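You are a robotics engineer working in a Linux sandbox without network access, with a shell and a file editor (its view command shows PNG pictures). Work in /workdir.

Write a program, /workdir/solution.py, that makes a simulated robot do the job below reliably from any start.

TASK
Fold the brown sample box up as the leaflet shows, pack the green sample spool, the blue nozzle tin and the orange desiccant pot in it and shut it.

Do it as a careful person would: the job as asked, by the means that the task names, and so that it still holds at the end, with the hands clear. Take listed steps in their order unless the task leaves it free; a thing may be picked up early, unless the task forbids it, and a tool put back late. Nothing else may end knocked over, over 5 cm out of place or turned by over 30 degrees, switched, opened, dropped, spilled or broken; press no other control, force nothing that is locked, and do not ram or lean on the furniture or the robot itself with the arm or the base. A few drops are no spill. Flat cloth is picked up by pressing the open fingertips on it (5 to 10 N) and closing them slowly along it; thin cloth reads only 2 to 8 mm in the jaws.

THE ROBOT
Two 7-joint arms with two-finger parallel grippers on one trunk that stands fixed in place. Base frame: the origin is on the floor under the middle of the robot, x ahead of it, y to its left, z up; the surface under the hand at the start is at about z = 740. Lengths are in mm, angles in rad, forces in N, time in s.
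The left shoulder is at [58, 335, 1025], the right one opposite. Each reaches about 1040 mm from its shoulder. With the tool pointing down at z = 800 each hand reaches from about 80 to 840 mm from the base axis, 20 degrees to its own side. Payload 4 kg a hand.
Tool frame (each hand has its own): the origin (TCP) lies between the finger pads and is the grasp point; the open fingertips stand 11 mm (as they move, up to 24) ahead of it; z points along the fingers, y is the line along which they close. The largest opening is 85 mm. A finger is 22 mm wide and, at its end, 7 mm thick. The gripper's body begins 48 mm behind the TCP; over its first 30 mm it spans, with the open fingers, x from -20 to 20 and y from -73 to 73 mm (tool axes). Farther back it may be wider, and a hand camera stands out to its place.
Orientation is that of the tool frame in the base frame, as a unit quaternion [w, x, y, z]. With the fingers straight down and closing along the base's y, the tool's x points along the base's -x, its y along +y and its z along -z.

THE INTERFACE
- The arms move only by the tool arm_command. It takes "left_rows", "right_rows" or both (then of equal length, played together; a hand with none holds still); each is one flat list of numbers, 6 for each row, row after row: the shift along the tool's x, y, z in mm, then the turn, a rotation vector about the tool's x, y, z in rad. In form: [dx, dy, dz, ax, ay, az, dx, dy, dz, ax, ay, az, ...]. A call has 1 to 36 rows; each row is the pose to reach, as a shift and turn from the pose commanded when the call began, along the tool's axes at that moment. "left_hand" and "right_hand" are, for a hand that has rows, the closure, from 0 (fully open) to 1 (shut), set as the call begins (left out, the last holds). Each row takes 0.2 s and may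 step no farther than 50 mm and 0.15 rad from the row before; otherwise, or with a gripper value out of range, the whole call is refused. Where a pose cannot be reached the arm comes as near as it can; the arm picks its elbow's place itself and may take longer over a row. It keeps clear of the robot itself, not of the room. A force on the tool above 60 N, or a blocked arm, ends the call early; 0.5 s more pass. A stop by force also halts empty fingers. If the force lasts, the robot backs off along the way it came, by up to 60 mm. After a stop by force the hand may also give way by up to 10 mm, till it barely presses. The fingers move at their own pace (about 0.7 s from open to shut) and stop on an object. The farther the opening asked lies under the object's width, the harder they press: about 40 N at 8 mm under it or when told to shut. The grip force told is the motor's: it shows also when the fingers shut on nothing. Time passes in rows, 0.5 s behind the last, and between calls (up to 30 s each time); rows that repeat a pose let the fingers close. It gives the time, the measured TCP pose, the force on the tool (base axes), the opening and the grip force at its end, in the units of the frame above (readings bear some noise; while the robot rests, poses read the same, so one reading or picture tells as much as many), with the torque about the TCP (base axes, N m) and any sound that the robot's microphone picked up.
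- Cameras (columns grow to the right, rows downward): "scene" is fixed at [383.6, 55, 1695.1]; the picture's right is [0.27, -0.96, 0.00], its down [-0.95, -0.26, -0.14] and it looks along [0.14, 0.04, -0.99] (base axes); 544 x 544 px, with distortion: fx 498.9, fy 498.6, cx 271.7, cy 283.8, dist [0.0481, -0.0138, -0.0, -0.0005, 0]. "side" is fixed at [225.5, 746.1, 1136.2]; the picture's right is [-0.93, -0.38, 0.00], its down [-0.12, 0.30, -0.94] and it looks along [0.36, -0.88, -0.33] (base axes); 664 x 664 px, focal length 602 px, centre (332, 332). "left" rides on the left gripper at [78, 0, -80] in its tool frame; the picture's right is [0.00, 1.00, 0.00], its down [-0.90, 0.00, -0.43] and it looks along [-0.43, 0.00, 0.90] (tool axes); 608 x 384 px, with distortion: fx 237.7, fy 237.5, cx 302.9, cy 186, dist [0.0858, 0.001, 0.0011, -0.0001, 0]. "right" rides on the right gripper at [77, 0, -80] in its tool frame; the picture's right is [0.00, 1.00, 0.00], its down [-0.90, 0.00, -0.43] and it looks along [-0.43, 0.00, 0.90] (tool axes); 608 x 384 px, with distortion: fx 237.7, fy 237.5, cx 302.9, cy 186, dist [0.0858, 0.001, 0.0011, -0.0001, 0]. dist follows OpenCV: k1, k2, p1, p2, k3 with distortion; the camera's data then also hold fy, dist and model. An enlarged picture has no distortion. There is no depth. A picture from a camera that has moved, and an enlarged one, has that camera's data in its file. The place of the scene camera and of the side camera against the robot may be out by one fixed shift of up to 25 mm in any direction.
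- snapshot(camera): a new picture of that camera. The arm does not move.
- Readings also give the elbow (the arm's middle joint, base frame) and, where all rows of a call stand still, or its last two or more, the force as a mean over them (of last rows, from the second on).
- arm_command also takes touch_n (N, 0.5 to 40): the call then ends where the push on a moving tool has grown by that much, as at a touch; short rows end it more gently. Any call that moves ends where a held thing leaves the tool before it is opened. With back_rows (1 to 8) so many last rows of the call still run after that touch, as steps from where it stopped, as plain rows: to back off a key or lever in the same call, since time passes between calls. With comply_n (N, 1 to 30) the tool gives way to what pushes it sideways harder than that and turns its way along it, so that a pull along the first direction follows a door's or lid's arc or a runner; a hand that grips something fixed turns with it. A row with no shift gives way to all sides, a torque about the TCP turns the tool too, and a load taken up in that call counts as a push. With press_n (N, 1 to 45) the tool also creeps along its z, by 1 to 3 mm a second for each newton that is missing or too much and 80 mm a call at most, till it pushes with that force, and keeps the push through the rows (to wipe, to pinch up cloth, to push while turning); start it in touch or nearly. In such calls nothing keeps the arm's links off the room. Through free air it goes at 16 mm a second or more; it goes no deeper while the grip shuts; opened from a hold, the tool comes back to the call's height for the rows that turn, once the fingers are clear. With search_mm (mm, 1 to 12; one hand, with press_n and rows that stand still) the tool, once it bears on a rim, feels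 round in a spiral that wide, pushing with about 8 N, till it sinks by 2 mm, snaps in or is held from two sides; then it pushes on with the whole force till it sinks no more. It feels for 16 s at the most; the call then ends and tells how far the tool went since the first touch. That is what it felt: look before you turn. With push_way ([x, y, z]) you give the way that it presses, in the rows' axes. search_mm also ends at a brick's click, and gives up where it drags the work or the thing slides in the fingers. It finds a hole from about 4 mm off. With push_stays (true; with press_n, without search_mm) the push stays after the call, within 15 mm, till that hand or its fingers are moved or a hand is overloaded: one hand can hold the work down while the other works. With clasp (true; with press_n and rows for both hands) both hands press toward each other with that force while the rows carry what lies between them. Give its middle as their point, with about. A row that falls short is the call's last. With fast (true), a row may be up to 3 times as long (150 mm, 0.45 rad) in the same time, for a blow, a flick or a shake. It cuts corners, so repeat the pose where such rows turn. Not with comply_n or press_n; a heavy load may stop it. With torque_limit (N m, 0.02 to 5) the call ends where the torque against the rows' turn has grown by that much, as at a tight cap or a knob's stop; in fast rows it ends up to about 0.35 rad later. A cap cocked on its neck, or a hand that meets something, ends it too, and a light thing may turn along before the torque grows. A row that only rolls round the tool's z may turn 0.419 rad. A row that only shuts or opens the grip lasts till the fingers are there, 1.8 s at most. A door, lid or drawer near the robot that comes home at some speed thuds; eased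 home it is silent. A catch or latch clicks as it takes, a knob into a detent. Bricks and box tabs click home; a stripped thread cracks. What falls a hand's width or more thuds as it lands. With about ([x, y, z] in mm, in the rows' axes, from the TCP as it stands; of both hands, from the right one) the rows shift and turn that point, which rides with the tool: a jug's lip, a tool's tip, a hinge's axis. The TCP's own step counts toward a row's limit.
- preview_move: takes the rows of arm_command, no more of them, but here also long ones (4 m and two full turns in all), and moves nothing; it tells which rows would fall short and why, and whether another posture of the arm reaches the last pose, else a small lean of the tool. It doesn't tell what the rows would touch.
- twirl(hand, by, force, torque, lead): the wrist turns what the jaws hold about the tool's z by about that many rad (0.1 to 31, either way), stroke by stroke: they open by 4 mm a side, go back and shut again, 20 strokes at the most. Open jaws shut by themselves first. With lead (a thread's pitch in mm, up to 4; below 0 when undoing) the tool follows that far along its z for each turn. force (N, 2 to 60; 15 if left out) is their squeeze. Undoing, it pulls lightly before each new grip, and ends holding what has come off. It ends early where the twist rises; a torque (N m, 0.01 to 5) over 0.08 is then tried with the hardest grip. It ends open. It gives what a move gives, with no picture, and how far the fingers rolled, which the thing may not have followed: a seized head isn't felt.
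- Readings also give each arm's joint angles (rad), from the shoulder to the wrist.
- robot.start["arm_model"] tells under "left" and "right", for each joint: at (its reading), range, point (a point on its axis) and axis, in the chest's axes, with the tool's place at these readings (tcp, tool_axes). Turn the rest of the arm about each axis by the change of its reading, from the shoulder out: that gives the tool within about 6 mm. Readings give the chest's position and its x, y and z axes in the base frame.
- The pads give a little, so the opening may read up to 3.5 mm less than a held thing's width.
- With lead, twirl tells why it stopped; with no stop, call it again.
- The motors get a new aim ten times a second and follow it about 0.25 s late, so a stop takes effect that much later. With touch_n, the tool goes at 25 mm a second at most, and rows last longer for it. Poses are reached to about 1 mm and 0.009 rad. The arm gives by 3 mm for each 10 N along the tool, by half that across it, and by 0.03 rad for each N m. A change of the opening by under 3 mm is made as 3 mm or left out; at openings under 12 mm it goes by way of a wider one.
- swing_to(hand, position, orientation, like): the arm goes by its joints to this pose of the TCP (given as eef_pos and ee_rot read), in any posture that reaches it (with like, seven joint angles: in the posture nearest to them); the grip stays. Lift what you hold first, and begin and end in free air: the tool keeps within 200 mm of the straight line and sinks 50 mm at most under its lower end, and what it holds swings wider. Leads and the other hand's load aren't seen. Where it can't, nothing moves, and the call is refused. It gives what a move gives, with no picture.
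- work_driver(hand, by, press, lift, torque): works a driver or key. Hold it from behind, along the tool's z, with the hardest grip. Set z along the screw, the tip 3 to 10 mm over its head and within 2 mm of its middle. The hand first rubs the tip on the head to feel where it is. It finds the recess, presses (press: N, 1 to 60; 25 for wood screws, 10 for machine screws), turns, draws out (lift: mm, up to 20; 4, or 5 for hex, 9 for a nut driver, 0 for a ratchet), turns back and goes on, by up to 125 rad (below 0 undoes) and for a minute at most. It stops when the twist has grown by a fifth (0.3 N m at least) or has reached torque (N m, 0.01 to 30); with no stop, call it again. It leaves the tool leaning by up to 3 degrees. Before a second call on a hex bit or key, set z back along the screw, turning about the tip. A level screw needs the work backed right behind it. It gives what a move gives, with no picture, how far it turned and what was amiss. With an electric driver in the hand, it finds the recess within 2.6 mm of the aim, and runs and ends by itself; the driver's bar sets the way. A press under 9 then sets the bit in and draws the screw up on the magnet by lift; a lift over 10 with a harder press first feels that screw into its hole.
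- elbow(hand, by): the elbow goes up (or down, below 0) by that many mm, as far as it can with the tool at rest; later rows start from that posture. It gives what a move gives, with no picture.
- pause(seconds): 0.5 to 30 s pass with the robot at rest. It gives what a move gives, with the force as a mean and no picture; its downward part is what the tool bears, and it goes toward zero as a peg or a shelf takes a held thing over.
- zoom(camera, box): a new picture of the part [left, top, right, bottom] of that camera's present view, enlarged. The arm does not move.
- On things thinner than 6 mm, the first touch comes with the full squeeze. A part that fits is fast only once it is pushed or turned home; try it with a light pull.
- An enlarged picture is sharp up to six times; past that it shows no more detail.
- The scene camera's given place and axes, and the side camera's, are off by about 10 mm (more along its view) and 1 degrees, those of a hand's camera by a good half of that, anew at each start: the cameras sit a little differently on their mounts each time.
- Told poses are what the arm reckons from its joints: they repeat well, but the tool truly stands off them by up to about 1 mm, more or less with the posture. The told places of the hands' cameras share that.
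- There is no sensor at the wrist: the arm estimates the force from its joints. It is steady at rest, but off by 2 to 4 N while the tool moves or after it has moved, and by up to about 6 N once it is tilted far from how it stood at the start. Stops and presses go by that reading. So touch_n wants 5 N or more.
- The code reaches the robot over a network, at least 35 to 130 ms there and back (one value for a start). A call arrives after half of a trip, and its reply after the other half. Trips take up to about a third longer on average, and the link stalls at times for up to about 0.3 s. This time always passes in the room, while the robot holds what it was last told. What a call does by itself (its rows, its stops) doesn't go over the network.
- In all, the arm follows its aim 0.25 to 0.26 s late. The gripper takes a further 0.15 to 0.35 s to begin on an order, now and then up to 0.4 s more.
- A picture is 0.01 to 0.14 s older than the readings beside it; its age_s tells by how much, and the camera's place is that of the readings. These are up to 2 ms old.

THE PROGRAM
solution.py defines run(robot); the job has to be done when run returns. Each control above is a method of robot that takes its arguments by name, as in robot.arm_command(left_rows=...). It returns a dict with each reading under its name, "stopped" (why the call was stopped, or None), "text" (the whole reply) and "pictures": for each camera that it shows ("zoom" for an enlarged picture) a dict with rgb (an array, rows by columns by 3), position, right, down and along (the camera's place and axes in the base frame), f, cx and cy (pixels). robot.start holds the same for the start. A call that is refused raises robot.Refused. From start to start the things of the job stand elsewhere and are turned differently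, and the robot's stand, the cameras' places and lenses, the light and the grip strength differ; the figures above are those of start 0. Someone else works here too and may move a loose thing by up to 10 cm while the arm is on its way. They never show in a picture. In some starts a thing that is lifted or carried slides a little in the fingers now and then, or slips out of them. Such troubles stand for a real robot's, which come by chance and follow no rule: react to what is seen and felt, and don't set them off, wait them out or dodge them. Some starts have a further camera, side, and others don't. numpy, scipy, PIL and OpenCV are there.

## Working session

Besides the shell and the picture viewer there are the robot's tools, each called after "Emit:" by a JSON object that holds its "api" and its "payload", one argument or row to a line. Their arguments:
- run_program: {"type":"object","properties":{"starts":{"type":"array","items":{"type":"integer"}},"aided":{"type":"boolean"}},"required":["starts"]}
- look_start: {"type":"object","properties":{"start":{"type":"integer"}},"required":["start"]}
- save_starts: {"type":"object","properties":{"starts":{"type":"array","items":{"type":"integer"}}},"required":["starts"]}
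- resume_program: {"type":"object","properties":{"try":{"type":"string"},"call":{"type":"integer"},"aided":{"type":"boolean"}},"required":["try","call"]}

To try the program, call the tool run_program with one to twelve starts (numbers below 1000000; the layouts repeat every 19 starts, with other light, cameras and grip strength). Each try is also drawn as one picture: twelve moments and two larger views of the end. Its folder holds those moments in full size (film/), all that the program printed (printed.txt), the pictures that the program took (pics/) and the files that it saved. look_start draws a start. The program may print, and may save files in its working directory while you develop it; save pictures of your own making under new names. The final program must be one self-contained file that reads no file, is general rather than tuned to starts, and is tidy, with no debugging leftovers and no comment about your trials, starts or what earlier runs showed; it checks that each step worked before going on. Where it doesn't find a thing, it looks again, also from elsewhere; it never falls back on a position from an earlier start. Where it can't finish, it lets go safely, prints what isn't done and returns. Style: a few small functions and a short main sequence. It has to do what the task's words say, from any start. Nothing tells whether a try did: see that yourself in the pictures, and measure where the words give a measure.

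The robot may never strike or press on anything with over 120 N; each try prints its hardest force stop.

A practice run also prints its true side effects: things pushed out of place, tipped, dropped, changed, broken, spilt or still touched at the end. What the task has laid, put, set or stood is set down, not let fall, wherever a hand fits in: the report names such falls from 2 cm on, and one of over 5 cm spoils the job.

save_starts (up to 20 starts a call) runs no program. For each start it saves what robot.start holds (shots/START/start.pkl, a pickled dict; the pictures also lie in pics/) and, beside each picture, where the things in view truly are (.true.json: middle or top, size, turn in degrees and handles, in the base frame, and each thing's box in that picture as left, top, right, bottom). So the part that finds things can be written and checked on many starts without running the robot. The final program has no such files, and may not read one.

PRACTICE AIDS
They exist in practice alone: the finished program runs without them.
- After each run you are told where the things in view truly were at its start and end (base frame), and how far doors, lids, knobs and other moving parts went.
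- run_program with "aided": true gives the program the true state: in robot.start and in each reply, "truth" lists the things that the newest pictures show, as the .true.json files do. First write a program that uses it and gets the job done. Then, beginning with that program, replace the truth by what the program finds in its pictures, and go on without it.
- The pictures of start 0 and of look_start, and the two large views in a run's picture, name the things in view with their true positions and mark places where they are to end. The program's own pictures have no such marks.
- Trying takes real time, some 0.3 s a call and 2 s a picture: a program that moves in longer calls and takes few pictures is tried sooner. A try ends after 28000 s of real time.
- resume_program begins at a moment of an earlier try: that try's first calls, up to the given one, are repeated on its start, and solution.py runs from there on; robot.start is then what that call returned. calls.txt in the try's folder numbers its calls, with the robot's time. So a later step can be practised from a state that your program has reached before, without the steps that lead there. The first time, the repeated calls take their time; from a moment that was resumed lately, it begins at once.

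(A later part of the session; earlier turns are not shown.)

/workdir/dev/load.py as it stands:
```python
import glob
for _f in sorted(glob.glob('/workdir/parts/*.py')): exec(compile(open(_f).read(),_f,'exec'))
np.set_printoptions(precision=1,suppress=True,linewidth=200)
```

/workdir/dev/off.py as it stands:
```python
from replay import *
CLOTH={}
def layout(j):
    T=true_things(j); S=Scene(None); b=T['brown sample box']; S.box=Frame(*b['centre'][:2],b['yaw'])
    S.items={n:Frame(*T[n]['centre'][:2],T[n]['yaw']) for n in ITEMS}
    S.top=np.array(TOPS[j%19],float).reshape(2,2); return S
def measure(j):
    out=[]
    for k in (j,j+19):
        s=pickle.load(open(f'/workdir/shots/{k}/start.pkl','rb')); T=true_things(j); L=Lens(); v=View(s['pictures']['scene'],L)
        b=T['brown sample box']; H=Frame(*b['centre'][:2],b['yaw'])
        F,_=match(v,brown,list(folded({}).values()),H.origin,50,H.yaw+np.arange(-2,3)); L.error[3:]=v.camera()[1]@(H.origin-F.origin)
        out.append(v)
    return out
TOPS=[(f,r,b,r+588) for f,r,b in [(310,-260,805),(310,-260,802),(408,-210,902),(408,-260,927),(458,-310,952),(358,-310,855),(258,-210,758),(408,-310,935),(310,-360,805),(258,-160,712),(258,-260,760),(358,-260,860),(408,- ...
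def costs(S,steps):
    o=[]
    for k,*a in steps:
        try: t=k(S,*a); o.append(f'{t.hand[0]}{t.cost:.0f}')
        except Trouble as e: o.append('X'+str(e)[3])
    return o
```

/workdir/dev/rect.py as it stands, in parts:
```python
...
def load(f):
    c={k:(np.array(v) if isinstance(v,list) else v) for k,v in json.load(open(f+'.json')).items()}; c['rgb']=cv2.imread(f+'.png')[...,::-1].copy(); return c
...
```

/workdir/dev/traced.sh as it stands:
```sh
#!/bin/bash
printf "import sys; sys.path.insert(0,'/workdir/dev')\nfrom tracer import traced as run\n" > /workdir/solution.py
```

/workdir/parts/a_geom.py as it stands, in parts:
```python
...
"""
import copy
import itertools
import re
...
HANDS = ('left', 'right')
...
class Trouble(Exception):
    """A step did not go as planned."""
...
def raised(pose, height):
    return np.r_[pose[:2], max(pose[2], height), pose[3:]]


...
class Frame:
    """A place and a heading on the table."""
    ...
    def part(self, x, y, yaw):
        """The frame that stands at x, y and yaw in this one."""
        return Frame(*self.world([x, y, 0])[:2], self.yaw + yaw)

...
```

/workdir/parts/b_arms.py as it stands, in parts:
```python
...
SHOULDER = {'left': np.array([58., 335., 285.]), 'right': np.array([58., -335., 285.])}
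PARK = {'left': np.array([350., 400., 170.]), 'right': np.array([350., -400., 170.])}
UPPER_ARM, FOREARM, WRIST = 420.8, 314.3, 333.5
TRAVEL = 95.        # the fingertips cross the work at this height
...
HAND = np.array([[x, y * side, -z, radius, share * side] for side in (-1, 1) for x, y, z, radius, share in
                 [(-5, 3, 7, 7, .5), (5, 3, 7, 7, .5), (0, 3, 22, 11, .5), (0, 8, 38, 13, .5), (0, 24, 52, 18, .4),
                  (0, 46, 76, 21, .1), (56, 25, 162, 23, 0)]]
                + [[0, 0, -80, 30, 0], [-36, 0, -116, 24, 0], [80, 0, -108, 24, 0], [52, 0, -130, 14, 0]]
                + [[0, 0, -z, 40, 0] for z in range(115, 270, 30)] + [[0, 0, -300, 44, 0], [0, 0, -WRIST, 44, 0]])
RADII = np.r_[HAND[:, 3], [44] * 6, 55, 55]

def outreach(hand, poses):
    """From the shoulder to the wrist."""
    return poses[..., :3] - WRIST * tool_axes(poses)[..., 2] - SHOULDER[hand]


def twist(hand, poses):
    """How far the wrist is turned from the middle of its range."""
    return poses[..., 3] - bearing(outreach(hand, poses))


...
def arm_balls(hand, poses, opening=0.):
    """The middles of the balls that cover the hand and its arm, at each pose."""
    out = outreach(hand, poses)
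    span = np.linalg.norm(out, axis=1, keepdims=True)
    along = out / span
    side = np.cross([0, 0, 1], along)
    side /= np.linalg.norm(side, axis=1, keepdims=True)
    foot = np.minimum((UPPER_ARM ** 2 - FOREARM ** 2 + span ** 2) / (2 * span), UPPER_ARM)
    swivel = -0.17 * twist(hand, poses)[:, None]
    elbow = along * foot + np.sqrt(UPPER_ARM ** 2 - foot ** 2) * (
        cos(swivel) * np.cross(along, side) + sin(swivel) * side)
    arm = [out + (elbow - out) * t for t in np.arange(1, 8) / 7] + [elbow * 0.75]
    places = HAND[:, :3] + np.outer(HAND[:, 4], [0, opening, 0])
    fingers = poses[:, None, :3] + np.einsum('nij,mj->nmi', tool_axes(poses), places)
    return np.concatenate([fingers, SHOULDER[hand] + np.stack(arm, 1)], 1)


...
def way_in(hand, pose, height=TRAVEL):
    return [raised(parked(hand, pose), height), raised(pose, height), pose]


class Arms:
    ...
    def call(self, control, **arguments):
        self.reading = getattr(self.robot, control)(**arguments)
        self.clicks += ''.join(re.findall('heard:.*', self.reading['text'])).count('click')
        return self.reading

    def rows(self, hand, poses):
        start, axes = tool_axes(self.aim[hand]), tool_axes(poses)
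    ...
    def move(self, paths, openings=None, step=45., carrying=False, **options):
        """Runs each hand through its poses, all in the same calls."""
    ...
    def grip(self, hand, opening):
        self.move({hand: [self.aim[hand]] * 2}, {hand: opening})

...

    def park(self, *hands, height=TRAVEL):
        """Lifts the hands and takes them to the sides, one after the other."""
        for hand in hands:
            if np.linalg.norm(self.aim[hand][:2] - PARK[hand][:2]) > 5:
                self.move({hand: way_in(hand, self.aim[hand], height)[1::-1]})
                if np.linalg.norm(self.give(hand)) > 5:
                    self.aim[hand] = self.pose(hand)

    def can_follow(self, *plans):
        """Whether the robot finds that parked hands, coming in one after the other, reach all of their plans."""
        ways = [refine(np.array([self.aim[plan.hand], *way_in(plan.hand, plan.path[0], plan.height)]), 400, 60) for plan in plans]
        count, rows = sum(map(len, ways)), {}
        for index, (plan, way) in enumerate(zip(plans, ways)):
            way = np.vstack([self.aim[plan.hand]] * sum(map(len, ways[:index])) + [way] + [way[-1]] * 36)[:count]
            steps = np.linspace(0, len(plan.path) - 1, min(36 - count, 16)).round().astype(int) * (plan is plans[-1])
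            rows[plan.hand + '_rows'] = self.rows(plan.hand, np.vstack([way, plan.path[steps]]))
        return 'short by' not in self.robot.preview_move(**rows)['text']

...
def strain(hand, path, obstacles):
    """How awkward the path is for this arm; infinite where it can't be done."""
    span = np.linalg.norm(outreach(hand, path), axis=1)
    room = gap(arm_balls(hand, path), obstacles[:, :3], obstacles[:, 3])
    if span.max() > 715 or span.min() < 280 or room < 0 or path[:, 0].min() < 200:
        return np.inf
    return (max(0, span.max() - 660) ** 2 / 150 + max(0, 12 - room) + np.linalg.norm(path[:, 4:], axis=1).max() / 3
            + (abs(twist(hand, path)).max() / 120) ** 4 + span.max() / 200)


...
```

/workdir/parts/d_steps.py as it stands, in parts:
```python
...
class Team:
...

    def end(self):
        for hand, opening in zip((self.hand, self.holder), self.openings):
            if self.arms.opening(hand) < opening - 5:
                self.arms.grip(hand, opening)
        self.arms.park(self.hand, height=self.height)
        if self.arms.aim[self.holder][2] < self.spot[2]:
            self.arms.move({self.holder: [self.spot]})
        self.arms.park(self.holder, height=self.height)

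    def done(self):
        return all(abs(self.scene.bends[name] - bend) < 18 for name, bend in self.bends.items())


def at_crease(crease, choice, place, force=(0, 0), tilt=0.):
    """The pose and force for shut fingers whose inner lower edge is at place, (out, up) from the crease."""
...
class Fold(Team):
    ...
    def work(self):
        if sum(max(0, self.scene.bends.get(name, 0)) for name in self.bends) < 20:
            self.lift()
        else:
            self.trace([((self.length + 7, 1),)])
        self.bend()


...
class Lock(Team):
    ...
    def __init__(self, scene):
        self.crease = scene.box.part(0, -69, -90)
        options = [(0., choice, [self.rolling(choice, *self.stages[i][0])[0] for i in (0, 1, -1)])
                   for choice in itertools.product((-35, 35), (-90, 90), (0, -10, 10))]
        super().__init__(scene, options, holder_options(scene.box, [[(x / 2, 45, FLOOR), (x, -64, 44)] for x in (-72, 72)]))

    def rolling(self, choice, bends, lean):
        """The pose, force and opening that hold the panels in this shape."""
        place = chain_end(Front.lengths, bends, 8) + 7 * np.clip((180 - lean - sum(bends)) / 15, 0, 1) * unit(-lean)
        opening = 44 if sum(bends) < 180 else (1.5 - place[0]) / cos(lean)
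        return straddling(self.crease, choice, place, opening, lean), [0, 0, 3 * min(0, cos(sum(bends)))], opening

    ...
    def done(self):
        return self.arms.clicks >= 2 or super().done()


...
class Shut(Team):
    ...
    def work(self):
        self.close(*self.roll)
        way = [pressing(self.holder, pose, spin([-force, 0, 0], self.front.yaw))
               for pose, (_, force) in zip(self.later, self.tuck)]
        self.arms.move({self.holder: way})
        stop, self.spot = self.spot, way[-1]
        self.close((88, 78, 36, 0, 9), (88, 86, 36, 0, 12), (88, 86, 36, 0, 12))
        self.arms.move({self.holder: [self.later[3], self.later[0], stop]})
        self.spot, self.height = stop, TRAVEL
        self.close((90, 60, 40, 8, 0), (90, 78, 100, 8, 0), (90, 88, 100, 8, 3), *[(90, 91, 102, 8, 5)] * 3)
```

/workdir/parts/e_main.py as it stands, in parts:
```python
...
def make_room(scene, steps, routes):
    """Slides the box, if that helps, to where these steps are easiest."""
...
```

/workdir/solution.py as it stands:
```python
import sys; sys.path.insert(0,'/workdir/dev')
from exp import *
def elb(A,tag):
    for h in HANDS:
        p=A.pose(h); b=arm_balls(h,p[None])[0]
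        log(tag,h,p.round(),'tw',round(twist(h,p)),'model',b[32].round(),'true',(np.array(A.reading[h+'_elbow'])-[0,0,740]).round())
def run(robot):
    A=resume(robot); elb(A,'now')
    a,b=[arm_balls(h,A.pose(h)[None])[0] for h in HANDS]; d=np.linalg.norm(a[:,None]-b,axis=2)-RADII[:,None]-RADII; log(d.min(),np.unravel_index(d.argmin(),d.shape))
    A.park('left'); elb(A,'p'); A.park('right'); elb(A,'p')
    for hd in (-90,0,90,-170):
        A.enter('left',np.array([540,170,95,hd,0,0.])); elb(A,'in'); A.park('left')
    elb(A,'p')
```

```bash
cd /workdir && python3 - <<'E'
p='parts/b_arms.py'; s=open(p).read()
s=s.replace("swivel = -0.17 * twist(hand, poses)[:, None]","swivel = -0.07 * twist(hand, poses)[:, None] - SHOULDER[hand][1] / 48")
s=s.replace("RADII = np.r_[HAND[:, 3], [44] * 6, 55, 55]","RADII = np.r_[HAND[:, 3], [50] * 6, 62, 62]")
s=s.replace("[[0, 0, -300, 44, 0], [0, 0, -WRIST, 44, 0]]","[[0, 0, -300, 46, 0], [0, 0, -WRIST, 50, 0]]")
s=s.replace('''        self.reading = getattr(self.robot, control)(**arguments)
''','''        try:
            self.reading = getattr(self.robot, control)(**arguments)
        except self.robot.Refused as refusal:
            raise Trouble(refusal) from None
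''')
a=s.index("    def park("); b=s.index("    def can_follow(")
s=s[:a]+'''    def park(self, *hands, height=TRAVEL):
        """Lifts the hands and takes them to the sides, one after the other; one that is hindered tries again later."""
        away = lambda hand: np.linalg.norm(self.aim[hand][:2] - PARK[hand][:2]) > 5
        for hand in filter(away, hands * 3):
            with contextlib.suppress(Trouble):
                self.move({hand: way_in(hand, self.aim[hand], height)[1::-1]})
        if any(map(away, hands)):
            raise Trouble('a hand cannot get clear')

'''+s[b:]
s=s.replace('''    span = np.linalg.norm(outreach(hand, path), axis=1)
    room''','''    wrists = outreach(hand, path)
    span = np.linalg.norm(wrists, axis=1)
    room''')
s=s.replace("+ (abs(twist(hand, path)).max() / 120) ** 4 + span.max() / 200)","+ (abs(twist(hand, path)).max() / 120) ** 4 + span.max() / 200 + max(0, 200 - wrists[:, 0].min()) ** 2 / 200)")
open(p,'w').write(s)
p='parts/a_geom.py'; s=open(p).read()
s=s.replace("import copy\n","import contextlib\nimport copy\n")
open(p,'w').write(s)
p='parts/d_steps.py'; s=open(p).read()
a=s.index("    def end(self):"); b=s.index("    def done(self):")
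s=s[:a]+'''    def end(self):
        """Lets go, and leaves by the way that the hands came."""
        for hand, opening in zip((self.hand, self.holder), self.openings):
            if self.arms.opening(hand) < opening - 5:
                self.arms.grip(hand, opening)
        with contextlib.suppress(Trouble):
            if self.arms.away(self.hand):
                self.arms.move({self.hand: [raised(pose, self.height) for pose in (self.arms.aim[self.hand], self.path[0])]})
            self.arms.park(self.hand, height=self.height)
        if self.arms.aim[self.holder][2] < self.spot[2]:
            self.arms.move({self.holder: [self.spot]})
        self.arms.park(self.holder, self.hand, height=self.height)

'''+s[b:]
s=s.replace("for name in self.bends) < 20:","for name in self.bends) < 40:")
s=s.replace("[self.rolling(choice, *self.stages[i][0])[0] for i in (0, 1, -1)])","[self.rolling(choice, *shape)[0] for stage in self.stages for shape in stage])")
s=s.replace("(90, 88, 100, 8, 3), *[(90, 91, 102, 8, 5)] * 3)","(90, 88, 100, 8, 2), *[(90, 90, 102, 8, 3)] * 3)")
open(p,'w').write(s)
p='parts/b_arms.py'; s=open(p).read()
s=s.replace('''        away = lambda hand: np.linalg.norm(self.aim[hand][:2] - PARK[hand][:2]) > 5
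        for hand in filter(away, hands * 3):''','''        for hand in filter(self.away, hands * 3):''').replace("if any(map(away, hands)):","if any(map(self.away, hands)):")
s=s.replace("    def park(",'''    def away(self, hand):
        return np.linalg.norm(self.aim[hand][:2] - PARK[hand][:2]) > 5

    def park(''')
open(p,'w').write(s)
E
cat > /tmp/t.py <<'E'
import sys; sys.path.insert(0,'/workdir/dev')
from off import *
import load,time
for j in range(19):
    S=layout(j); got=[]
    load.attempt=lambda sc,st:(got.append(st.goal),setattr(sc,'box',st.goal))
    t=time.time()
    try: make_room(S,TRAY,blank_routes)
    except Trouble as e: print(e)
    a=costs(S,TRAY); pos=np.r_[S.box.origin[:2],S.box.yaw].round()
    for k,*d in TRAY:
        S.bends.update({'left side':88,'right side':88,'front wall':90,'wall top':84,'inner wall':96,**{f'{h} {e} ear':86 for h in HANDS for e in ('front','back')}})
    pk=costs(S,[(Pack,n) for n in ITEMS])
    S.items={n:S.box.part(*ITEMS[n].place,0) for n in ITEMS}
    try: make_room(S,LID,tray_routes)
    except Trouble as e: print(e)
    print(j,pos,*a,'|',*pk,'|',np.r_[S.box.origin[:2],S.box.yaw].round(),*costs(S,LID),f'{time.time()-t:.0f}s')
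E
python3 /tmp/t.py
```

```text
0 [439.  18. -63.] l9 r7 l9 r9 r15 r18 | r3 l3 r4 | [490. -40.   0.] r13 l13 l12 l32 l35 22s
1 [498.  44. -94.] l10 r8 l10 r10 r15 l19 | r3 l3 r3 | [490. -40.   0.] r13 l13 l12 l32 l35 24s
2 [543.  23. -74.] l9 r8 l10 r22 r16 r19 | r3 l8 r10 | [488. -40.   0.] r13 l13 l12 l32 l35 25s
3 [ 520.   38. -109.] l14 r9 l10 r9 l15 l18 | r4 l3 r4 | [488. -40.   0.] r13 l13 l12 l32 l35 23s
4 [580. -11. -98.] l8 r9 l11 r10 l17 l19 | r4 l3 r9 | [538. -40.   0.] r14 l13 l13 l33 l35 22s
5 [512. -54. -69.] l9 r7 l9 r10 r16 r18 | r3 l3 r3 | [488. -40.   0.] r13 l13 l12 l32 l35 23s
6 [473.  43. -88.] l7 r9 l10 r10 l14 l19 | r3 l3 r3 | [488. -40.   0.] r13 l13 l12 l32 l35 24s
7 [601.  -5. -81.] l10 r8 l11 r11 r17 r20 | r3 l3 r3 | [488. -40.   0.] r13 l13 l12 l32 l35 24s
8 [535.  10.   0.] l25 l14 l15 l21 r11 r22 | r4 l3 l3 | [465. -65. -12.] l13 r13 l15 l28 l35 56s
9 [467. 125. -20.] r12 r10 l12 l16 r20 r19 | l3 l2 l3 | [438. -15.   0.] r13 l13 l18 l26 l35 27s
10 [457.   4. -88.] l7 r7 l9 r9 r14 r20 | r4 l3 r3 | [488. -40.   0.] r13 l13 l12 l32 l35 28s
11 [ 530.  -15. -107.] l8 r9 l10 r10 l15 l19 | r3 l3 r3 | [488. -40.   0.] r13 l13 l12 l32 l35 28s
12 [520.  80. -94.] l8 r8 l10 r10 l15 l19 | r3 l3 r3 | [488. -40.   0.] r22 l22 l12 l32 l35 22s
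13 [490.  81.  90.] r8 l7 r10 l10 l11 l21 | l3 l3 r3 | [488. -40.   0.] r13 l14 l12 l32 l35 40s
14 [489.  13. -95.] l7 r8 l10 r10 l15 l19 | r3 l3 r3 | [488. -40.   0.] r13 l13 l12 l32 l35 30s
15 [ 565.   90. -135.] l10 r14 l15 r12 l14 l20 | r6 l3 r3 | [488. -40.   0.] r13 l19 l12 l32 l35 24s
16 [452. -24.  71.] r8 l7 r9 l9 r11 r20 | r3 l3 r3 | [463. -15.   0.] r12 l11 l12 l30 l35 24s
17 [584. 142. -89.] l10 r9 l10 r13 r17 r20 | l3 l3 r7 | [488. -40.   0.] r13 Xh l12 l32 l35 27s
18 [486.  71. -88.] l7 r8 l10 r10 l14 l19 | r4 l3 r3 | [488. -40.   0.] r14 l13 l13 l32 l35 29s
```

```bash
cd /workdir/dev && cat > /tmp/t.py <<'E'
import sys; sys.path.insert(0,'/workdir/dev')
from off import *
import load
def dd(wh,p,hh,hold):
    a,b=arm_balls(wh,p[None])[0],arm_balls(hh,hold[None])[0]
    d=np.linalg.norm(a[:,None]-b,axis=2)-RADII[:,None]-RADII; j=np.unravel_index(d.argmin(),d.shape); return round(d.min()),*map(int,j)
print(dd('right',np.array([378,135,74,179,0,0.]),'left',np.array([535,169,2,-91,0,0.])),dd('right',np.array([356,115,95,180,0,0.]),'left',np.array([540,170,2,-90,0,0.])))
S=layout(1); S.items={}; S.box=Frame(488,-40,0)
bp=load.best_pair
def bp2(w,h,m,l):
    for hand in HANDS:
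        r=bp([x for x in w if x.hand==hand],h,m,l)
        if r[2]: print(hand,round(r[0]),round(r[1]),r[2].path[0].round(),r[3].path[0].round())
    return bp(w,h,m,l)
load.best_pair=bp2
for k,*d in LID: print(k.__name__); k(S,*d)
E
python3 /tmp/t.py
```

```text
(0, 25, 28) (22, 25, 29)
Wing
left 14 29 [ 352.  135.    0. -180.    0.    0.] [536. 120.   4. -45.   7.  -7.]
right 13 26 [352. 147.   1. 180.  -0. -12.] [536. 147.   2. -45.   0.   0.]
Wing
left 13 28 [624. 147.   0.   0.   0.   0.] [440. 120.   4.  90.  -0. -10.]
right 15 31 [624. 135.   3.   0.  -0. -22.] [440. 147.   2. -90.   0.   0.]
Flap
left 12 26 [488. 248.   0.  90.   0.   0.] [438.  95.   2. 135.   0.   0.]
right 43 15 [448. 248.   4.  90. -22.  -8.] [538.  95.   6. -90.   0.  20.]
Back
left 32 42 [402. 132.  18. -90.   0.  42.] [580. -68.  24.  90.  -0. -35.]
Shut
left 35 20 [489. 216.  45.  90. -10.  45.] [ 488. -122.   24.  -90.    0.  -20.]
```

```bash
cd /workdir && sed -i 's/\[50\] \* 6, 62, 62\]/[52, 56, 60, 60, 60, 60, 64, 64]]/' parts/b_arms.py && python3 /tmp/t.py && dev/traced.sh
```

```text
(-10, 25, 28) (12, 25, 29)
Wing
left 14 29 [ 352.  135.    0. -180.    0.    0.] [536. 120.   4. -45.   7.  -7.]
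right 14 29 [352. 147.   1. 180.  -0. -12.] [536. 170.   2. -90.   0.   0.]
Wing
left 13 28 [624. 147.   0.   0.   0.   0.] [440. 120.   4.  90.  -0. -10.]
right 15 31 [624. 135.   3.   0.  -0. -22.] [440. 147.   2. -90.   0.   0.]
Flap
left 12 26 [488. 248.   0.  90.   0.   0.] [538.  95.   2.  45.   0.   0.]
right 45 13 [448. 248.   4.  90. -22.  -8.] [538.  95.   6. -90.   0.  20.]
Back
left 32 32 [402. 132.  18. -90.   0.  42.] [580. -68.  24.  90.  -0. -35.]
Shut
left 35 20 [489. 216.  45.  90. -10.  45.] [ 488. -122.   24.  -90.    0.  -20.]
```

Emit:
{"api": "run_program", "payload": {
  "starts": [8,9,10,11,12,13],
  "aided": true
}}

```text
start 8: the program ran to its end; ended at 495 s after 259 calls; force stops 0; side effects: none; picture: runs/088_start8/film.png
truly, at the start (base frame, mm): brown sample box middle [595.0, 10.0, 742.0], turned 0.0 degrees; green sample spool middle [362.0, 5.0, 752.0], turned 90.0 degrees; brown sample box inside top [595.0, 12.0, 743.0], turned 0.0 degrees; blue nozzle tin middle [411.0, -289.0, 750.0], turned -151.0 degrees; orange desiccant pot middle [367.0, -93.0, 754.0], turned 97.0 degrees; brown sample box left back ear middle [483.0, 99.0, 742.0], turned to 0.0 degrees (shut 90.0, open 0.0); brown sample box left lid wing middle [493.0, 187.0, 743.0], turned to 0.0 degrees (shut 90.0, open 0.0); brown sample box back wall middle [595.0, 100.0, 742.0], turned to 0.5 degrees (shut 90.0, open 0.0); brown sample box lid middle [595.0, 184.0, 743.0], turned to 0.2 degrees (shut 90.0, open 0.0); brown sample box left side middle [483.0, 10.0, 742.0], turned to -0.0 degrees (shut 90.0, open 0.0); brown sample box lid flap middle [595.0, 264.0, 744.0], turned to -0.0 degrees (shut 90.0, open 0.0); brown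 sample box right lid wing middle [698.0, 187.0, 743.0], turned to 0.0 degrees (shut 90.0, open 0.0); brown sample box right back ear middle [707.0, 99.0, 742.0], turned to 0.0 degrees (shut 90.0, open 0.0); brown sample box left front ear middle [483.0, -82.0, 742.0], turned to 0.0 degrees (shut 90.0, open 0.0); brown sample box right side middle [707.0, 10.0, 742.0], turned to -0.0 degrees (shut 90.0, open 0.0); brown sample box front wall middle [595.0, -80.0, 742.0], turned to 0.0 degrees (shut 90.0, open 0.0)
truly, at the end (base frame, mm): brown sample box middle [554.0, 15.0, 741.0], turned -2.0 degrees; green sample spool middle [362.0, 5.0, 752.0], turned 90.0 degrees; brown sample box inside top [555.0, 16.0, 743.0], turned -2.0 degrees; blue nozzle tin middle [563.0, 24.0, 753.0], turned -92.0 degrees; orange desiccant pot middle [367.0, -93.0, 754.0], turned 97.0 degrees; yellow cloth middle [563.0, 429.0, 758.0], its own corners [[491.0, 500.0, 743.0], [561.0, 422.0, 743.0], [688.0, 384.0, 743.0], [494.0, 416.0, 743.0]], 25% lying open; brown sample box left lid wing middle [458.0, 195.0, 743.0], turned to 0.1 degrees (shut 90.0, open 0.0); brown sample box lid flap middle [563.0, 269.0, 744.0], turned to -0.0 degrees (shut 90.0, open 0.0); brown sample box lid middle [560.0, 189.0, 743.0], turned to 0.4 degrees (shut 90.0, open 0.0); brown sample box left back ear middle [489.0, 85.0, 762.0], turned to 85.0 degrees (shut 90.0, open 0.0); brown sample box back wall middle [557.0, 104.0, 742.0], turned to 0.5 degrees (shut 90.0, open 0.0); planet carrier middle [619.0, -646.0, 758.0], turned -81.0 degrees; brown sample box left front ear middle [487.0, -49.0, 762.0], turned to 89.5 degrees (shut 90.0, open 0.0); brown sample box right lid wing middle [662.0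, 188.0, 743.0], turned to -0.0 degrees (shut 90.0, open 0.0); brown sample box wall top middle [552.0, -51.0, 783.0], turned to 87.5 degrees (shut 90.0, open 0.0); brown sample box left side middle [463.0, 18.0, 762.0], turned to 90.5 degrees (shut 90.0, open 0.0)
truly, parts that move: brown sample box left back ear turns from 90 (shut) to 0 (open) degrees: 0 at the start, -52.9 to 147.7 on the way, 85 at the end; brown sample box left lid wing turns from 90 (shut) to 0 (open) degrees: 0 at the start, 0 to 0.1 on the way, 0.1 at the end; brown sample box back wall turns from 90 (shut) to 0 (open) degrees: 0.5 at the start, -0.4 to 0.7 on the way, 0.5 at the end; brown sample box lid turns from 90 (shut) to 0 (open) degrees: 0.2 at the start, 0 to 0.4 on the way, 0.4 at the end; brown sample box left side turns from 90 (shut) to 0 (open) degrees: -0 at the start, -0 to 152.8 on the way, 90.5 at the end; brown sample box lid flap turns from 90 (shut) to 0 (open) degrees: -0 at the start, -0 to -0 on the way, -0 at the end; brown sample box right lid wing turns from 90 (shut) to 0 (open) degrees: 0 at the start, 0 to 0 on the way, -0 at the end; brown sample box right back ear turns from 90 (shut) to 0 (open) degrees: 0 at the start, -27.9 to 143.4 on the way, 83.2 at the end

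start 9: the program ran to its end; ended at 703 s after 406 calls; force stops 0; side effects: none; picture: runs/088_start9/film.png
truly, at the start (base frame, mm): brown sample box middle [507.0, 125.0, 741.0], turned -20.0 degrees; green sample spool middle [349.0, 320.0, 752.0], turned -43.0 degrees; brown sample box inside top [507.0, 127.0, 743.0], turned -20.0 degrees; blue nozzle tin middle [317.0, -98.0, 750.0], turned -50.0 degrees; orange desiccant pot middle [389.0, -45.0, 754.0], turned -169.0 degrees; brown sample box left lid wing middle [471.0, 326.0, 741.0], turned to 0.0 degrees (shut 90.0, open 0.0); brown sample box inner wall middle [460.0, -4.0, 741.0], turned to 0.0 degrees (shut 90.0, open 0.0); brown sample box lid middle [566.0, 289.0, 741.0], turned to 0.0 degrees (shut 90.0, open 0.0); brown sample box right front ear middle [581.0, 1.0, 741.0], turned to -0.0 degrees (shut 90.0, open 0.0); brown sample box lid flap middle [594.0, 364.0, 741.0], turned to 0.0 degrees (shut 90.0, open 0.0); brown sample box wall top middle [468.0, 18.0, 741.0], turned to -0.0 degrees (shut 90.0, open 0.0); brown sample box left back ear middle [432.0, 247.0, 741.0], turned to 0.0 degrees (shut 90.0, open 0.0); brown sample box back wall middle [537.0, 209.0, 741.0], turned to -0.0 degrees (shut 90.0, open 0.0); brown sample box front wall middle [476.0, 41.0, 741.0], turned to -0.0 degrees (shut 90.0, open 0.0); brown sample box right lid wing middle [663.0, 256.0, 741.0], turned to 0.0 degrees (shut 90.0, open 0.0); brown sample box left side middle [401.0, 164.0, 741.0], turned to 0.0 degrees (shut 90.0, open 0.0)
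truly, at the end (base frame, mm): brown sample box middle [468.0, -16.0, 741.0], turned 3.0 degrees; green sample spool middle [421.0, -7.0, 755.0], turned -25.0 degrees; brown sample box inside top [468.0, -14.0, 743.0], turned 3.0 degrees; blue nozzle tin middle [479.0, -4.0, 753.0], turned -87.0 degrees; orange desiccant pot middle [520.0, -2.0, 757.0], turned -151.0 degrees; planet carrier middle [569.0, -446.0, 758.0], turned -81.0 degrees; ring gear middle [529.0, -572.0, 754.0], turned -108.0 degrees; yellow cloth middle [512.0, 629.0, 758.0], its own corners [[441.0, 700.0, 743.0], [511.0, 622.0, 743.0], [637.0, 584.0, 743.0], [444.0, 616.0, 743.0]], 25% lying open; brown sample box left front ear middle [405.0, -85.0, 762.0], turned to 89.5 degrees (shut 90.0, open 0.0); brown sample box wall top middle [471.0, -82.0, 783.0], turned to 90.7 degrees (shut 90.0, open 0.0); brown sample box front wall middle [471.0, -85.0, 762.0], turned to 89.3 degrees (shut 90.0, open 0.0); brown sample box inner wall middle [471.0, -78.0, 762.0], turned to 88.3 degrees (shut 90.0, open 0.0); brown sample box lid flap middle [471.0, -74.0, 760.0], turned to 83.9 degrees (shut 90.0, open 0.0); brown sample box left back ear middle [397.0, 46.0, 762.0], turned to 89.3 degrees (shut 90.0, open 0.0); brown sample box back wall middle [465.0, 54.0, 762.0], turned to 87.2 degrees (shut 90.0, open 0.0); brown sample box right front ear middle [537.0, -79.0, 762.0], turned to 89.5 degrees (shut 90.0, open 0.0)
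truly, parts that move: brown sample box left lid wing turns from 90 (shut) to 0 (open) degrees: 0 at the start, 0 to 171.1 on the way, 100.9 at the end; brown sample box inner wall turns from 90 (shut) to 0 (open) degrees: 0 at the start, 0 to 108.5 on the way, 88.3 at the end; brown sample box lid turns from 90 (shut) to 0 (open) degrees: 0 at the start, -12.2 to 95.5 on the way, 95.5 at the end; brown sample box right front ear turns from 90 (shut) to 0 (open) degrees: -0 at the start, -31.6 to 146.1 on the way, 89.5 at the end; brown sample box lid flap turns from 90 (shut) to 0 (open) degrees: 0 at the start, 0 to 101.5 on the way, 83.9 at the end; brown sample box wall top turns from 90 (shut) to 0 (open) degrees: -0 at the start, -0 to 97 on the way, 90.7 at the end; brown sample box left back ear turns from 90 (shut) to 0 (open) degrees: 0 at the start, -54.1 to 147.9 on the way, 89.3 at the end; brown sample box back wall turns from 90 (shut) to 0 (open) degrees: -0 at the start, -0.3 to 90.7 on the way, 87.2 at the end

start 10: the program ran to its end; ended at 662 s after 327 calls; force stops 0; side effects: none; picture: runs/088_start10/film.png
truly, at the start (base frame, mm): brown sample box middle [417.0, 4.0, 741.0], turned -88.0 degrees; green sample spool middle [490.0, 235.0, 752.0], turned 70.0 degrees; brown sample box inside top [419.0, 4.0, 743.0], turned -88.0 degrees; blue nozzle tin middle [339.0, -200.0, 750.0], turned 106.0 degrees; orange desiccant pot middle [449.0, -205.0, 754.0], turned -25.0 degrees; brown sample box left back ear middle [502.0, 119.0, 741.0], turned to 0.0 degrees (shut 90.0, open 0.0); brown sample box left lid wing middle [590.0, 112.0, 741.0], turned to 0.0 degrees (shut 90.0, open 0.0); brown sample box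 left side middle [413.0, 116.0, 741.0], turned to 0.0 degrees (shut 90.0, open 0.0); brown sample box right back ear middle [510.0, -105.0, 741.0], turned to 0.0 degrees (shut 90.0, open 0.0); brown sample box back wall middle [507.0, 7.0, 741.0], turned to -0.0 degrees (shut 90.0, open 0.0); brown sample box lid middle [591.0, 10.0, 741.0], turned to -0.0 degrees (shut 90.0, open 0.0); brown sample box right side middle [421.0, -108.0, 741.0], turned to 0.0 degrees (shut 90.0, open 0.0); brown sample box right lid wing middle [597.0, -92.0, 741.0], turned to 0.0 degrees (shut 90.0, open 0.0); brown sample box lid flap middle [671.0, 13.0, 741.0], turned to 0.0 degrees (shut 90.0, open 0.0); brown sample box right front ear middle [329.0, -111.0, 741.0], turned to -0.0 degrees (shut 90.0, open 0.0); brown sample box left front ear middle [322.0, 113.0, 741.0], turned to -0.0 degrees (shut 90.0, open 0.0)
truly, at the end (base frame, mm): brown sample box middle [485.0, -41.0, 741.0], turned 1.0 degrees; green sample spool middle [441.0, -32.0, 755.0], turned 161.0 degrees; brown sample box inside top [485.0, -39.0, 743.0], turned 1.0 degrees; blue nozzle tin middle [495.0, -32.0, 753.0], turned -89.0 degrees; orange desiccant pot middle [544.0, -31.0, 757.0], turned 64.0 degrees; yellow cloth middle [512.0, 529.0, 758.0], its own corners [[441.0, 600.0, 743.0], [511.0, 522.0, 743.0], [637.0, 484.0, 743.0], [444.0, 516.0, 743.0]], 25% lying open; planet carrier middle [569.0, -546.0, 758.0], turned -81.0 degrees; brown sample box left front ear middle [420.0, -108.0, 762.0], turned to 89.5 degrees (shut 90.0, open 0.0); brown sample box wall top middle [486.0, -107.0, 782.0], turned to 92.6 degrees (shut 90.0, open 0.0); brown sample box front wall middle [486.0, -110.0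, 762.0], turned to 89.3 degrees (shut 90.0, open 0.0); ring gear middle [529.0, -672.0, 754.0], turned -108.0 degrees; brown sample box inner wall middle [486.0, -103.0, 762.0], turned to 86.4 degrees (shut 90.0, open 0.0); brown sample box lid flap middle [486.0, -99.0, 760.0], turned to 83.7 degrees (shut 90.0, open 0.0); brown sample box right front ear middle [552.0, -106.0, 762.0], turned to 89.5 degrees (shut 90.0, open 0.0); brown sample box left side middle [393.0, -43.0, 762.0], turned to 90.0 degrees (shut 90.0, open 0.0); brown sample box left lid wing middle [398.0, -37.0, 764.0], turned to 90.6 degrees (shut 90.0, open 0.0)
truly, parts that move: brown sample box left back ear turns from 90 (shut) to 0 (open) degrees: 0 at the start, -59.6 to 150.7 on the way, 89.3 at the end; brown sample box left lid wing turns from 90 (shut) to 0 (open) degrees: 0 at the start, 0 to 168.3 on the way, 90.6 at the end; brown sample box left side turns from 90 (shut) to 0 (open) degrees: 0 at the start, 0 to 154.7 on the way, 90 at the end; brown sample box right back ear turns from 90 (shut) to 0 (open) degrees: 0 at the start, -59.5 to 155.2 on the way, 91.7 at the end; brown sample box back wall turns from 90 (shut) to 0 (open) degrees: -0 at the start, -0.2 to 90.8 on the way, 87.2 at the end; brown sample box lid turns from 90 (shut) to 0 (open) degrees: -0 at the start, -1.5 to 95.7 on the way, 95.7 at the end; brown sample box right side turns from 90 (shut) to 0 (open) degrees: 0 at the start, 0 to 154.7 on the way, 90.3 at the end; brown sample box right lid wing turns from 90 (shut) to 0 (open) degrees: 0 at the start, 0 to 172 on the way, 101.5 at the end

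start 11: the program ran to its end; ended at 685 s after 338 calls; force stops 0; side effects: none; picture: runs/088_start11/film.png
truly, at the start (base frame, mm): brown sample box middle [530.0, -15.0, 741.0], turned -107.0 degrees; green sample spool middle [443.0, 281.0, 752.0], turned -112.0 degrees; brown sample box inside top [532.0, -16.0, 743.0], turned -107.0 degrees; blue nozzle tin middle [447.0, -209.0, 750.0], turned 177.0 degrees; orange desiccant pot middle [569.0, -227.0, 754.0], turned 66.0 degrees; brown sample box left front ear middle [475.0, 119.0, 741.0], turned to -0.0 degrees (shut 90.0, open 0.0); brown sample box left side middle [563.0, 92.0, 741.0], turned to 0.0 degrees (shut 90.0, open 0.0); brown sample box left back ear middle [648.0, 66.0, 741.0], turned to 0.0 degrees (shut 90.0, open 0.0); brown sample box front wall middle [444.0, 11.0, 741.0], turned to -0.0 degrees (shut 90.0, open 0.0); brown sample box wall top middle [421.0, 18.0, 741.0], turned to -0.0 degrees (shut 90.0, open 0.0); brown sample box inner wall middle [399.0, 25.0, 741.0], turned to 0.0 degrees (shut 90.0, open 0.0); brown sample box back wall middle [616.0, -41.0, 741.0], turned to -0.0 degrees (shut 90.0, open 0.0); brown sample box right front ear middle [410.0, -95.0, 741.0], turned to -0.0 degrees (shut 90.0, open 0.0); brown sample box right side middle [497.0, -122.0, 741.0], turned to 0.0 degrees (shut 90.0, open 0.0); brown sample box left lid wing middle [729.0, 31.0, 741.0], turned to 0.0 degrees (shut 90.0, open 0.0); brown sample box right back ear middle [583.0, -148.0, 741.0], turned to 0.0 degrees (shut 90.0, open 0.0)
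truly, at the end (base frame, mm): brown sample box middle [490.0, -41.0, 741.0], turned 2.0 degrees; green sample spool middle [443.0, -32.0, 755.0], turned -21.0 degrees; brown sample box inside top [490.0, -40.0, 743.0], turned 2.0 degrees; blue nozzle tin middle [498.0, -31.0, 753.0], turned -89.0 degrees; orange desiccant pot middle [547.0, -32.0, 757.0], turned 171.0 degrees; yellow cloth middle [613.0, 529.0, 758.0], its own corners [[541.0, 599.0, 743.0], [611.0, 522.0, 743.0], [738.0, 484.0, 743.0], [544.0, 516.0, 743.0]], 25% lying open; brown sample box left front ear middle [427.0, -110.0, 762.0], turned to 89.5 degrees (shut 90.0, open 0.0); brown sample box wall top middle [492.0, -107.0, 782.0], turned to 91.3 degrees (shut 90.0, open 0.0); brown sample box front wall middle [493.0, -111.0, 762.0], turned to 89.3 degrees (shut 90.0, open 0.0); brown sample box inner wall middle [492.0, -104.0, 762.0], turned to 87.7 degrees (shut 90.0, open 0.0); brown sample box lid flap middle [492.0, -99.0, 760.0], turned to 83.8 degrees (shut 90.0, open 0.0); brown sample box left side middle [399.0, -45.0, 762.0], turned to 89.8 degrees (shut 90.0, open 0.0); brown sample box right front ear middle [558.0, -105.0, 762.0], turned to 89.5 degrees (shut 90.0, open 0.0); brown sample box left lid wing middle [403.0, -39.0, 764.0], turned to 90.2 degrees (shut 90.0, open 0.0); planet carrier middle [669.0, -546.0, 758.0], turned -81.0 degrees; brown sample box lid middle [490.0, -34.0, 779.0], turned to 95.6 degrees (shut 90.0, open 0.0)
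truly, parts that move: brown sample box left front ear turns from 90 (shut) to 0 (open) degrees: -0 at the start, -55.1 to 143.2 on the way, 89.5 at the end; brown sample box left side turns from 90 (shut) to 0 (open) degrees: 0 at the start, 0 to 153.5 on the way, 89.8 at the end; brown sample box left back ear turns from 90 (shut) to 0 (open) degrees: 0 at the start, -55.1 to 146.9 on the way, 89.3 at the end; brown sample box front wall turns from 90 (shut) to 0 (open) degrees: -0 at the start, -0.2 to 90.7 on the way, 89.3 at the end; brown sample box wall top turns from 90 (shut) to 0 (open) degrees: -0 at the start, -0 to 96.8 on the way, 91.3 at the end; brown sample box inner wall turns from 90 (shut) to 0 (open) degrees: 0 at the start, 0 to 109 on the way, 87.7 at the end; brown sample box back wall turns from 90 (shut) to 0 (open) degrees: -0 at the start, -0.4 to 90.7 on the way, 87.2 at the end; brown sample box right front ear turns from 90 (shut) to 0 (open) degrees: -0 at the start, -56 to 149.1 on the way, 89.5 at the end

start 12: the program ran to its end; ended at 430 s after 243 calls; force stops 0; side effects: none; picture: runs/088_start12/film.png
truly, at the start (base frame, mm): brown sample box middle [520.0, 80.0, 741.0], turned -94.0 degrees; green sample spool middle [473.0, 338.0, 752.0], turned -23.0 degrees; brown sample box inside top [521.0, 80.0, 743.0], turned -94.0 degrees; blue nozzle tin middle [523.0, -150.0, 750.0], turned -20.0 degrees; orange desiccant pot middle [645.0, -144.0, 754.0], turned -12.0 degrees; brown sample box right side middle [511.0, -32.0, 741.0], turned to 0.0 degrees (shut 90.0, open 0.0); brown sample box right back ear middle [600.0, -38.0, 741.0], turned to 0.0 degrees (shut 90.0, open 0.0); brown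 sample box right front ear middle [420.0, -25.0, 741.0], turned to -0.0 degrees (shut 90.0, open 0.0); brown sample box left front ear middle [437.0, 198.0, 741.0], turned to -0.0 degrees (shut 90.0, open 0.0); brown sample box left side middle [528.0, 192.0, 741.0], turned to 0.0 degrees (shut 90.0, open 0.0); brown sample box right lid wing middle [688.0, -35.0, 741.0], turned to 0.0 degrees (shut 90.0, open 0.0); brown sample box left back ear middle [617.0, 185.0, 741.0], turned to 0.0 degrees (shut 90.0, open 0.0); brown sample box back wall middle [609.0, 73.0, 741.0], turned to -0.0 degrees (shut 90.0, open 0.0); brown sample box front wall middle [430.0, 86.0, 741.0], turned to -0.0 degrees (shut 90.0, open 0.0); brown sample box wall top middle [406.0, 88.0, 741.0], turned to -0.0 degrees (shut 90.0, open 0.0); brown sample box inner wall middle [383.0, 90.0, 741.0], turned to -0.0 degrees (shut 90.0, open 0.0)
truly, at the end (base frame, mm): brown sample box middle [523.0, 82.0, 742.0], turned -95.0 degrees; green sample spool middle [473.0, 338.0, 752.0], turned -23.0 degrees; brown sample box inside top [525.0, 81.0, 743.0], turned -95.0 degrees; blue nozzle tin middle [531.0, 71.0, 753.0], turned -5.0 degrees; orange desiccant pot middle [645.0, -144.0, 754.0], turned -12.0 degrees; brown sample box left front ear middle [462.0, 152.0, 762.0], turned to 89.5 degrees (shut 90.0, open 0.0); brown sample box left side middle [530.0, 173.0, 762.0], turned to 90.3 degrees (shut 90.0, open 0.0); brown sample box wall top middle [457.0, 87.0, 782.0], turned to 93.9 degrees (shut 90.0, open 0.0); brown sample box front wall middle [454.0, 87.0, 762.0], turned to 89.3 degrees (shut 90.0, open 0.0); brown sample box inner wall middle [461.0, 87.0, 762.0], turned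 to 85.1 degrees (shut 90.0, open 0.0); brown sample box left back ear middle [596.0, 144.0, 762.0], turned to 84.2 degrees (shut 90.0, open 0.0); yellow cloth middle [662.0, 579.0, 758.0], its own corners [[591.0, 650.0, 743.0], [661.0, 572.0, 743.0], [787.0, 534.0, 743.0], [594.0, 566.0, 743.0]], 25% lying open; brown sample box right front ear middle [452.0, 21.0, 762.0], turned to 89.5 degrees (shut 90.0, open 0.0); ring gear middle [679.0, -622.0, 754.0], turned -108.0 degrees; planet carrier middle [719.0, -496.0, 758.0], turned -81.0 degrees
truly, parts that move: brown sample box right side turns from 90 (shut) to 0 (open) degrees: 0 at the start, 0 to 154 on the way, 90.2 at the end; brown sample box right back ear turns from 90 (shut) to 0 (open) degrees: 0 at the start, -57 to 153.4 on the way, 90.4 at the end; brown sample box right front ear turns from 90 (shut) to 0 (open) degrees: -0 at the start, -57.1 to 148.4 on the way, 89.5 at the end; brown sample box left front ear turns from 90 (shut) to 0 (open) degrees: -0 at the start, -57.6 to 144.3 on the way, 89.5 at the end; brown sample box left side turns from 90 (shut) to 0 (open) degrees: 0 at the start, 0 to 154.2 on the way, 90.3 at the end; brown sample box right lid wing turns from 90 (shut) to 0 (open) degrees: 0 at the start, 0 to 0 on the way, 0 at the end; brown sample box left back ear turns from 90 (shut) to 0 (open) degrees: 0 at the start, -57.6 to 144.7 on the way, 84.2 at the end; brown sample box back wall turns from 90 (shut) to 0 (open) degrees: -0 at the start, -0.4 to 0.3 on the way, -0.2 at the end

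start 13: the program ran to its end; ended at 590 s after 315 calls; force stops 0; side effects: none; picture: runs/088_start13/film.png
truly, at the start (base frame, mm): brown sample box middle [610.0, 81.0, 741.0], turned 90.0 degrees; green sample spool middle [614.0, 296.0, 752.0], turned -156.0 degrees; brown sample box inside top [609.0, 81.0, 743.0], turned 90.0 degrees; blue nozzle tin middle [452.0, -97.0, 750.0], turned -45.0 degrees; orange desiccant pot middle [634.0, -103.0, 754.0], turned 87.0 degrees; brown sample box right back ear middle [522.0, 193.0, 741.0], turned to 0.0 degrees (shut 90.0, open 0.0); brown sample box right lid wing middle [434.0, 184.0, 741.0], turned to 0.0 degrees (shut 90.0, open 0.0); brown sample box left lid wing middle [433.0, -21.0, 741.0], turned to 0.0 degrees (shut 90.0, open 0.0); brown sample box left back ear middle [521.0, -31.0, 741.0], turned to 0.0 degrees (shut 90.0, open 0.0); brown sample box right side middle [611.0, 193.0, 741.0], turned to 0.0 degrees (shut 90.0, open 0.0); brown sample box back wall middle [521.0, 81.0, 741.0], turned to -0.0 degrees (shut 90.0, open 0.0); brown sample box lid middle [436.0, 81.0, 741.0], turned to -0.0 degrees (shut 90.0, open 0.0); brown sample box left side middle [610.0, -32.0, 741.0], turned to 0.0 degrees (shut 90.0, open 0.0); brown sample box lid flap middle [356.0, 82.0, 741.0], turned to -0.0 degrees (shut 90.0, open 0.0); brown sample box right front ear middle [702.0, 192.0, 741.0], turned to -0.0 degrees (shut 90.0, open 0.0); brown sample box front wall middle [700.0, 80.0, 741.0], turned to -0.0 degrees (shut 90.0, open 0.0)
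truly, at the end (base frame, mm): brown sample box middle [501.0, 81.0, 742.0], turned 91.0 degrees; green sample spool middle [614.0, 296.0, 752.0], turned -156.0 degrees; brown sample box inside top [499.0, 81.0, 743.0], turned 91.0 degrees; blue nozzle tin middle [446.0, -103.0, 750.0], turned -48.0 degrees; orange desiccant pot middle [634.0, -103.0, 754.0], turned 87.0 degrees; brown sample box right lid wing middle [322.0, 179.0, 741.0], turned to 0.1 degrees (shut 90.0, open 0.0); brown sample box right back ear middle [431.0, 147.0, 762.0], turned to 84.0 degrees (shut 90.0, open 0.0); brown sample box right side middle [499.0, 172.0, 762.0], turned to 90.0 degrees (shut 90.0, open 0.0); ring gear middle [629.0, -572.0, 754.0], turned -108.0 degrees; brown sample box right front ear middle [565.0, 148.0, 762.0], turned to 89.5 degrees (shut 90.0, open 0.0); brown sample box lid middle [327.0, 77.0, 741.0], turned to -0.5 degrees (shut 90.0, open 0.0); planet carrier middle [669.0, -446.0, 758.0], turned -81.0 degrees; brown sample box back wall middle [411.0, 79.0, 742.0], turned to 0.2 degrees (shut 90.0, open 0.0); yellow cloth middle [613.0, 629.0, 758.0], its own corners [[541.0, 699.0, 743.0], [611.0, 622.0, 743.0], [738.0, 584.0, 743.0], [544.0, 616.0, 743.0]], 25% lying open; brown sample box lid flap middle [247.0, 75.0, 741.0], turned to -0.0 degrees (shut 90.0, open 0.0); brown sample box wall top middle [567.0, 82.0, 783.0], turned to 80.8 degrees (shut 90.0, open 0.0)
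truly, parts that move: brown sample box right back ear turns from 90 (shut) to 0 (open) degrees: 0 at the start, -54.1 to 144.1 on the way, 84 at the end; brown sample box right lid wing turns from 90 (shut) to 0 (open) degrees: 0 at the start, 0 to 0.1 on the way, 0.1 at the end; brown sample box left lid wing turns from 90 (shut) to 0 (open) degrees: 0 at the start, 0 to 0 on the way, 0 at the end; brown sample box left back ear turns from 90 (shut) to 0 (open) degrees: 0 at the start, -57.3 to 151.5 on the way, 88.6 at the end; brown sample box right side turns from 90 (shut) to 0 (open) degrees: 0 at the start, 0 to 153.2 on the way, 90 at the end; brown sample box back wall turns from 90 (shut) to 0 (open) degrees: -0 at the start, -0.3 to 0.4 on the way, 0.2 at the end; brown sample box lid turns from 90 (shut) to 0 (open) degrees: -0 at the start, -0.5 to -0 on the way, -0.5 at the end; brown sample box left side turns from 90 (shut) to 0 (open) degrees: 0 at the start, 0 to 154.1 on the way, 90 at the end
```

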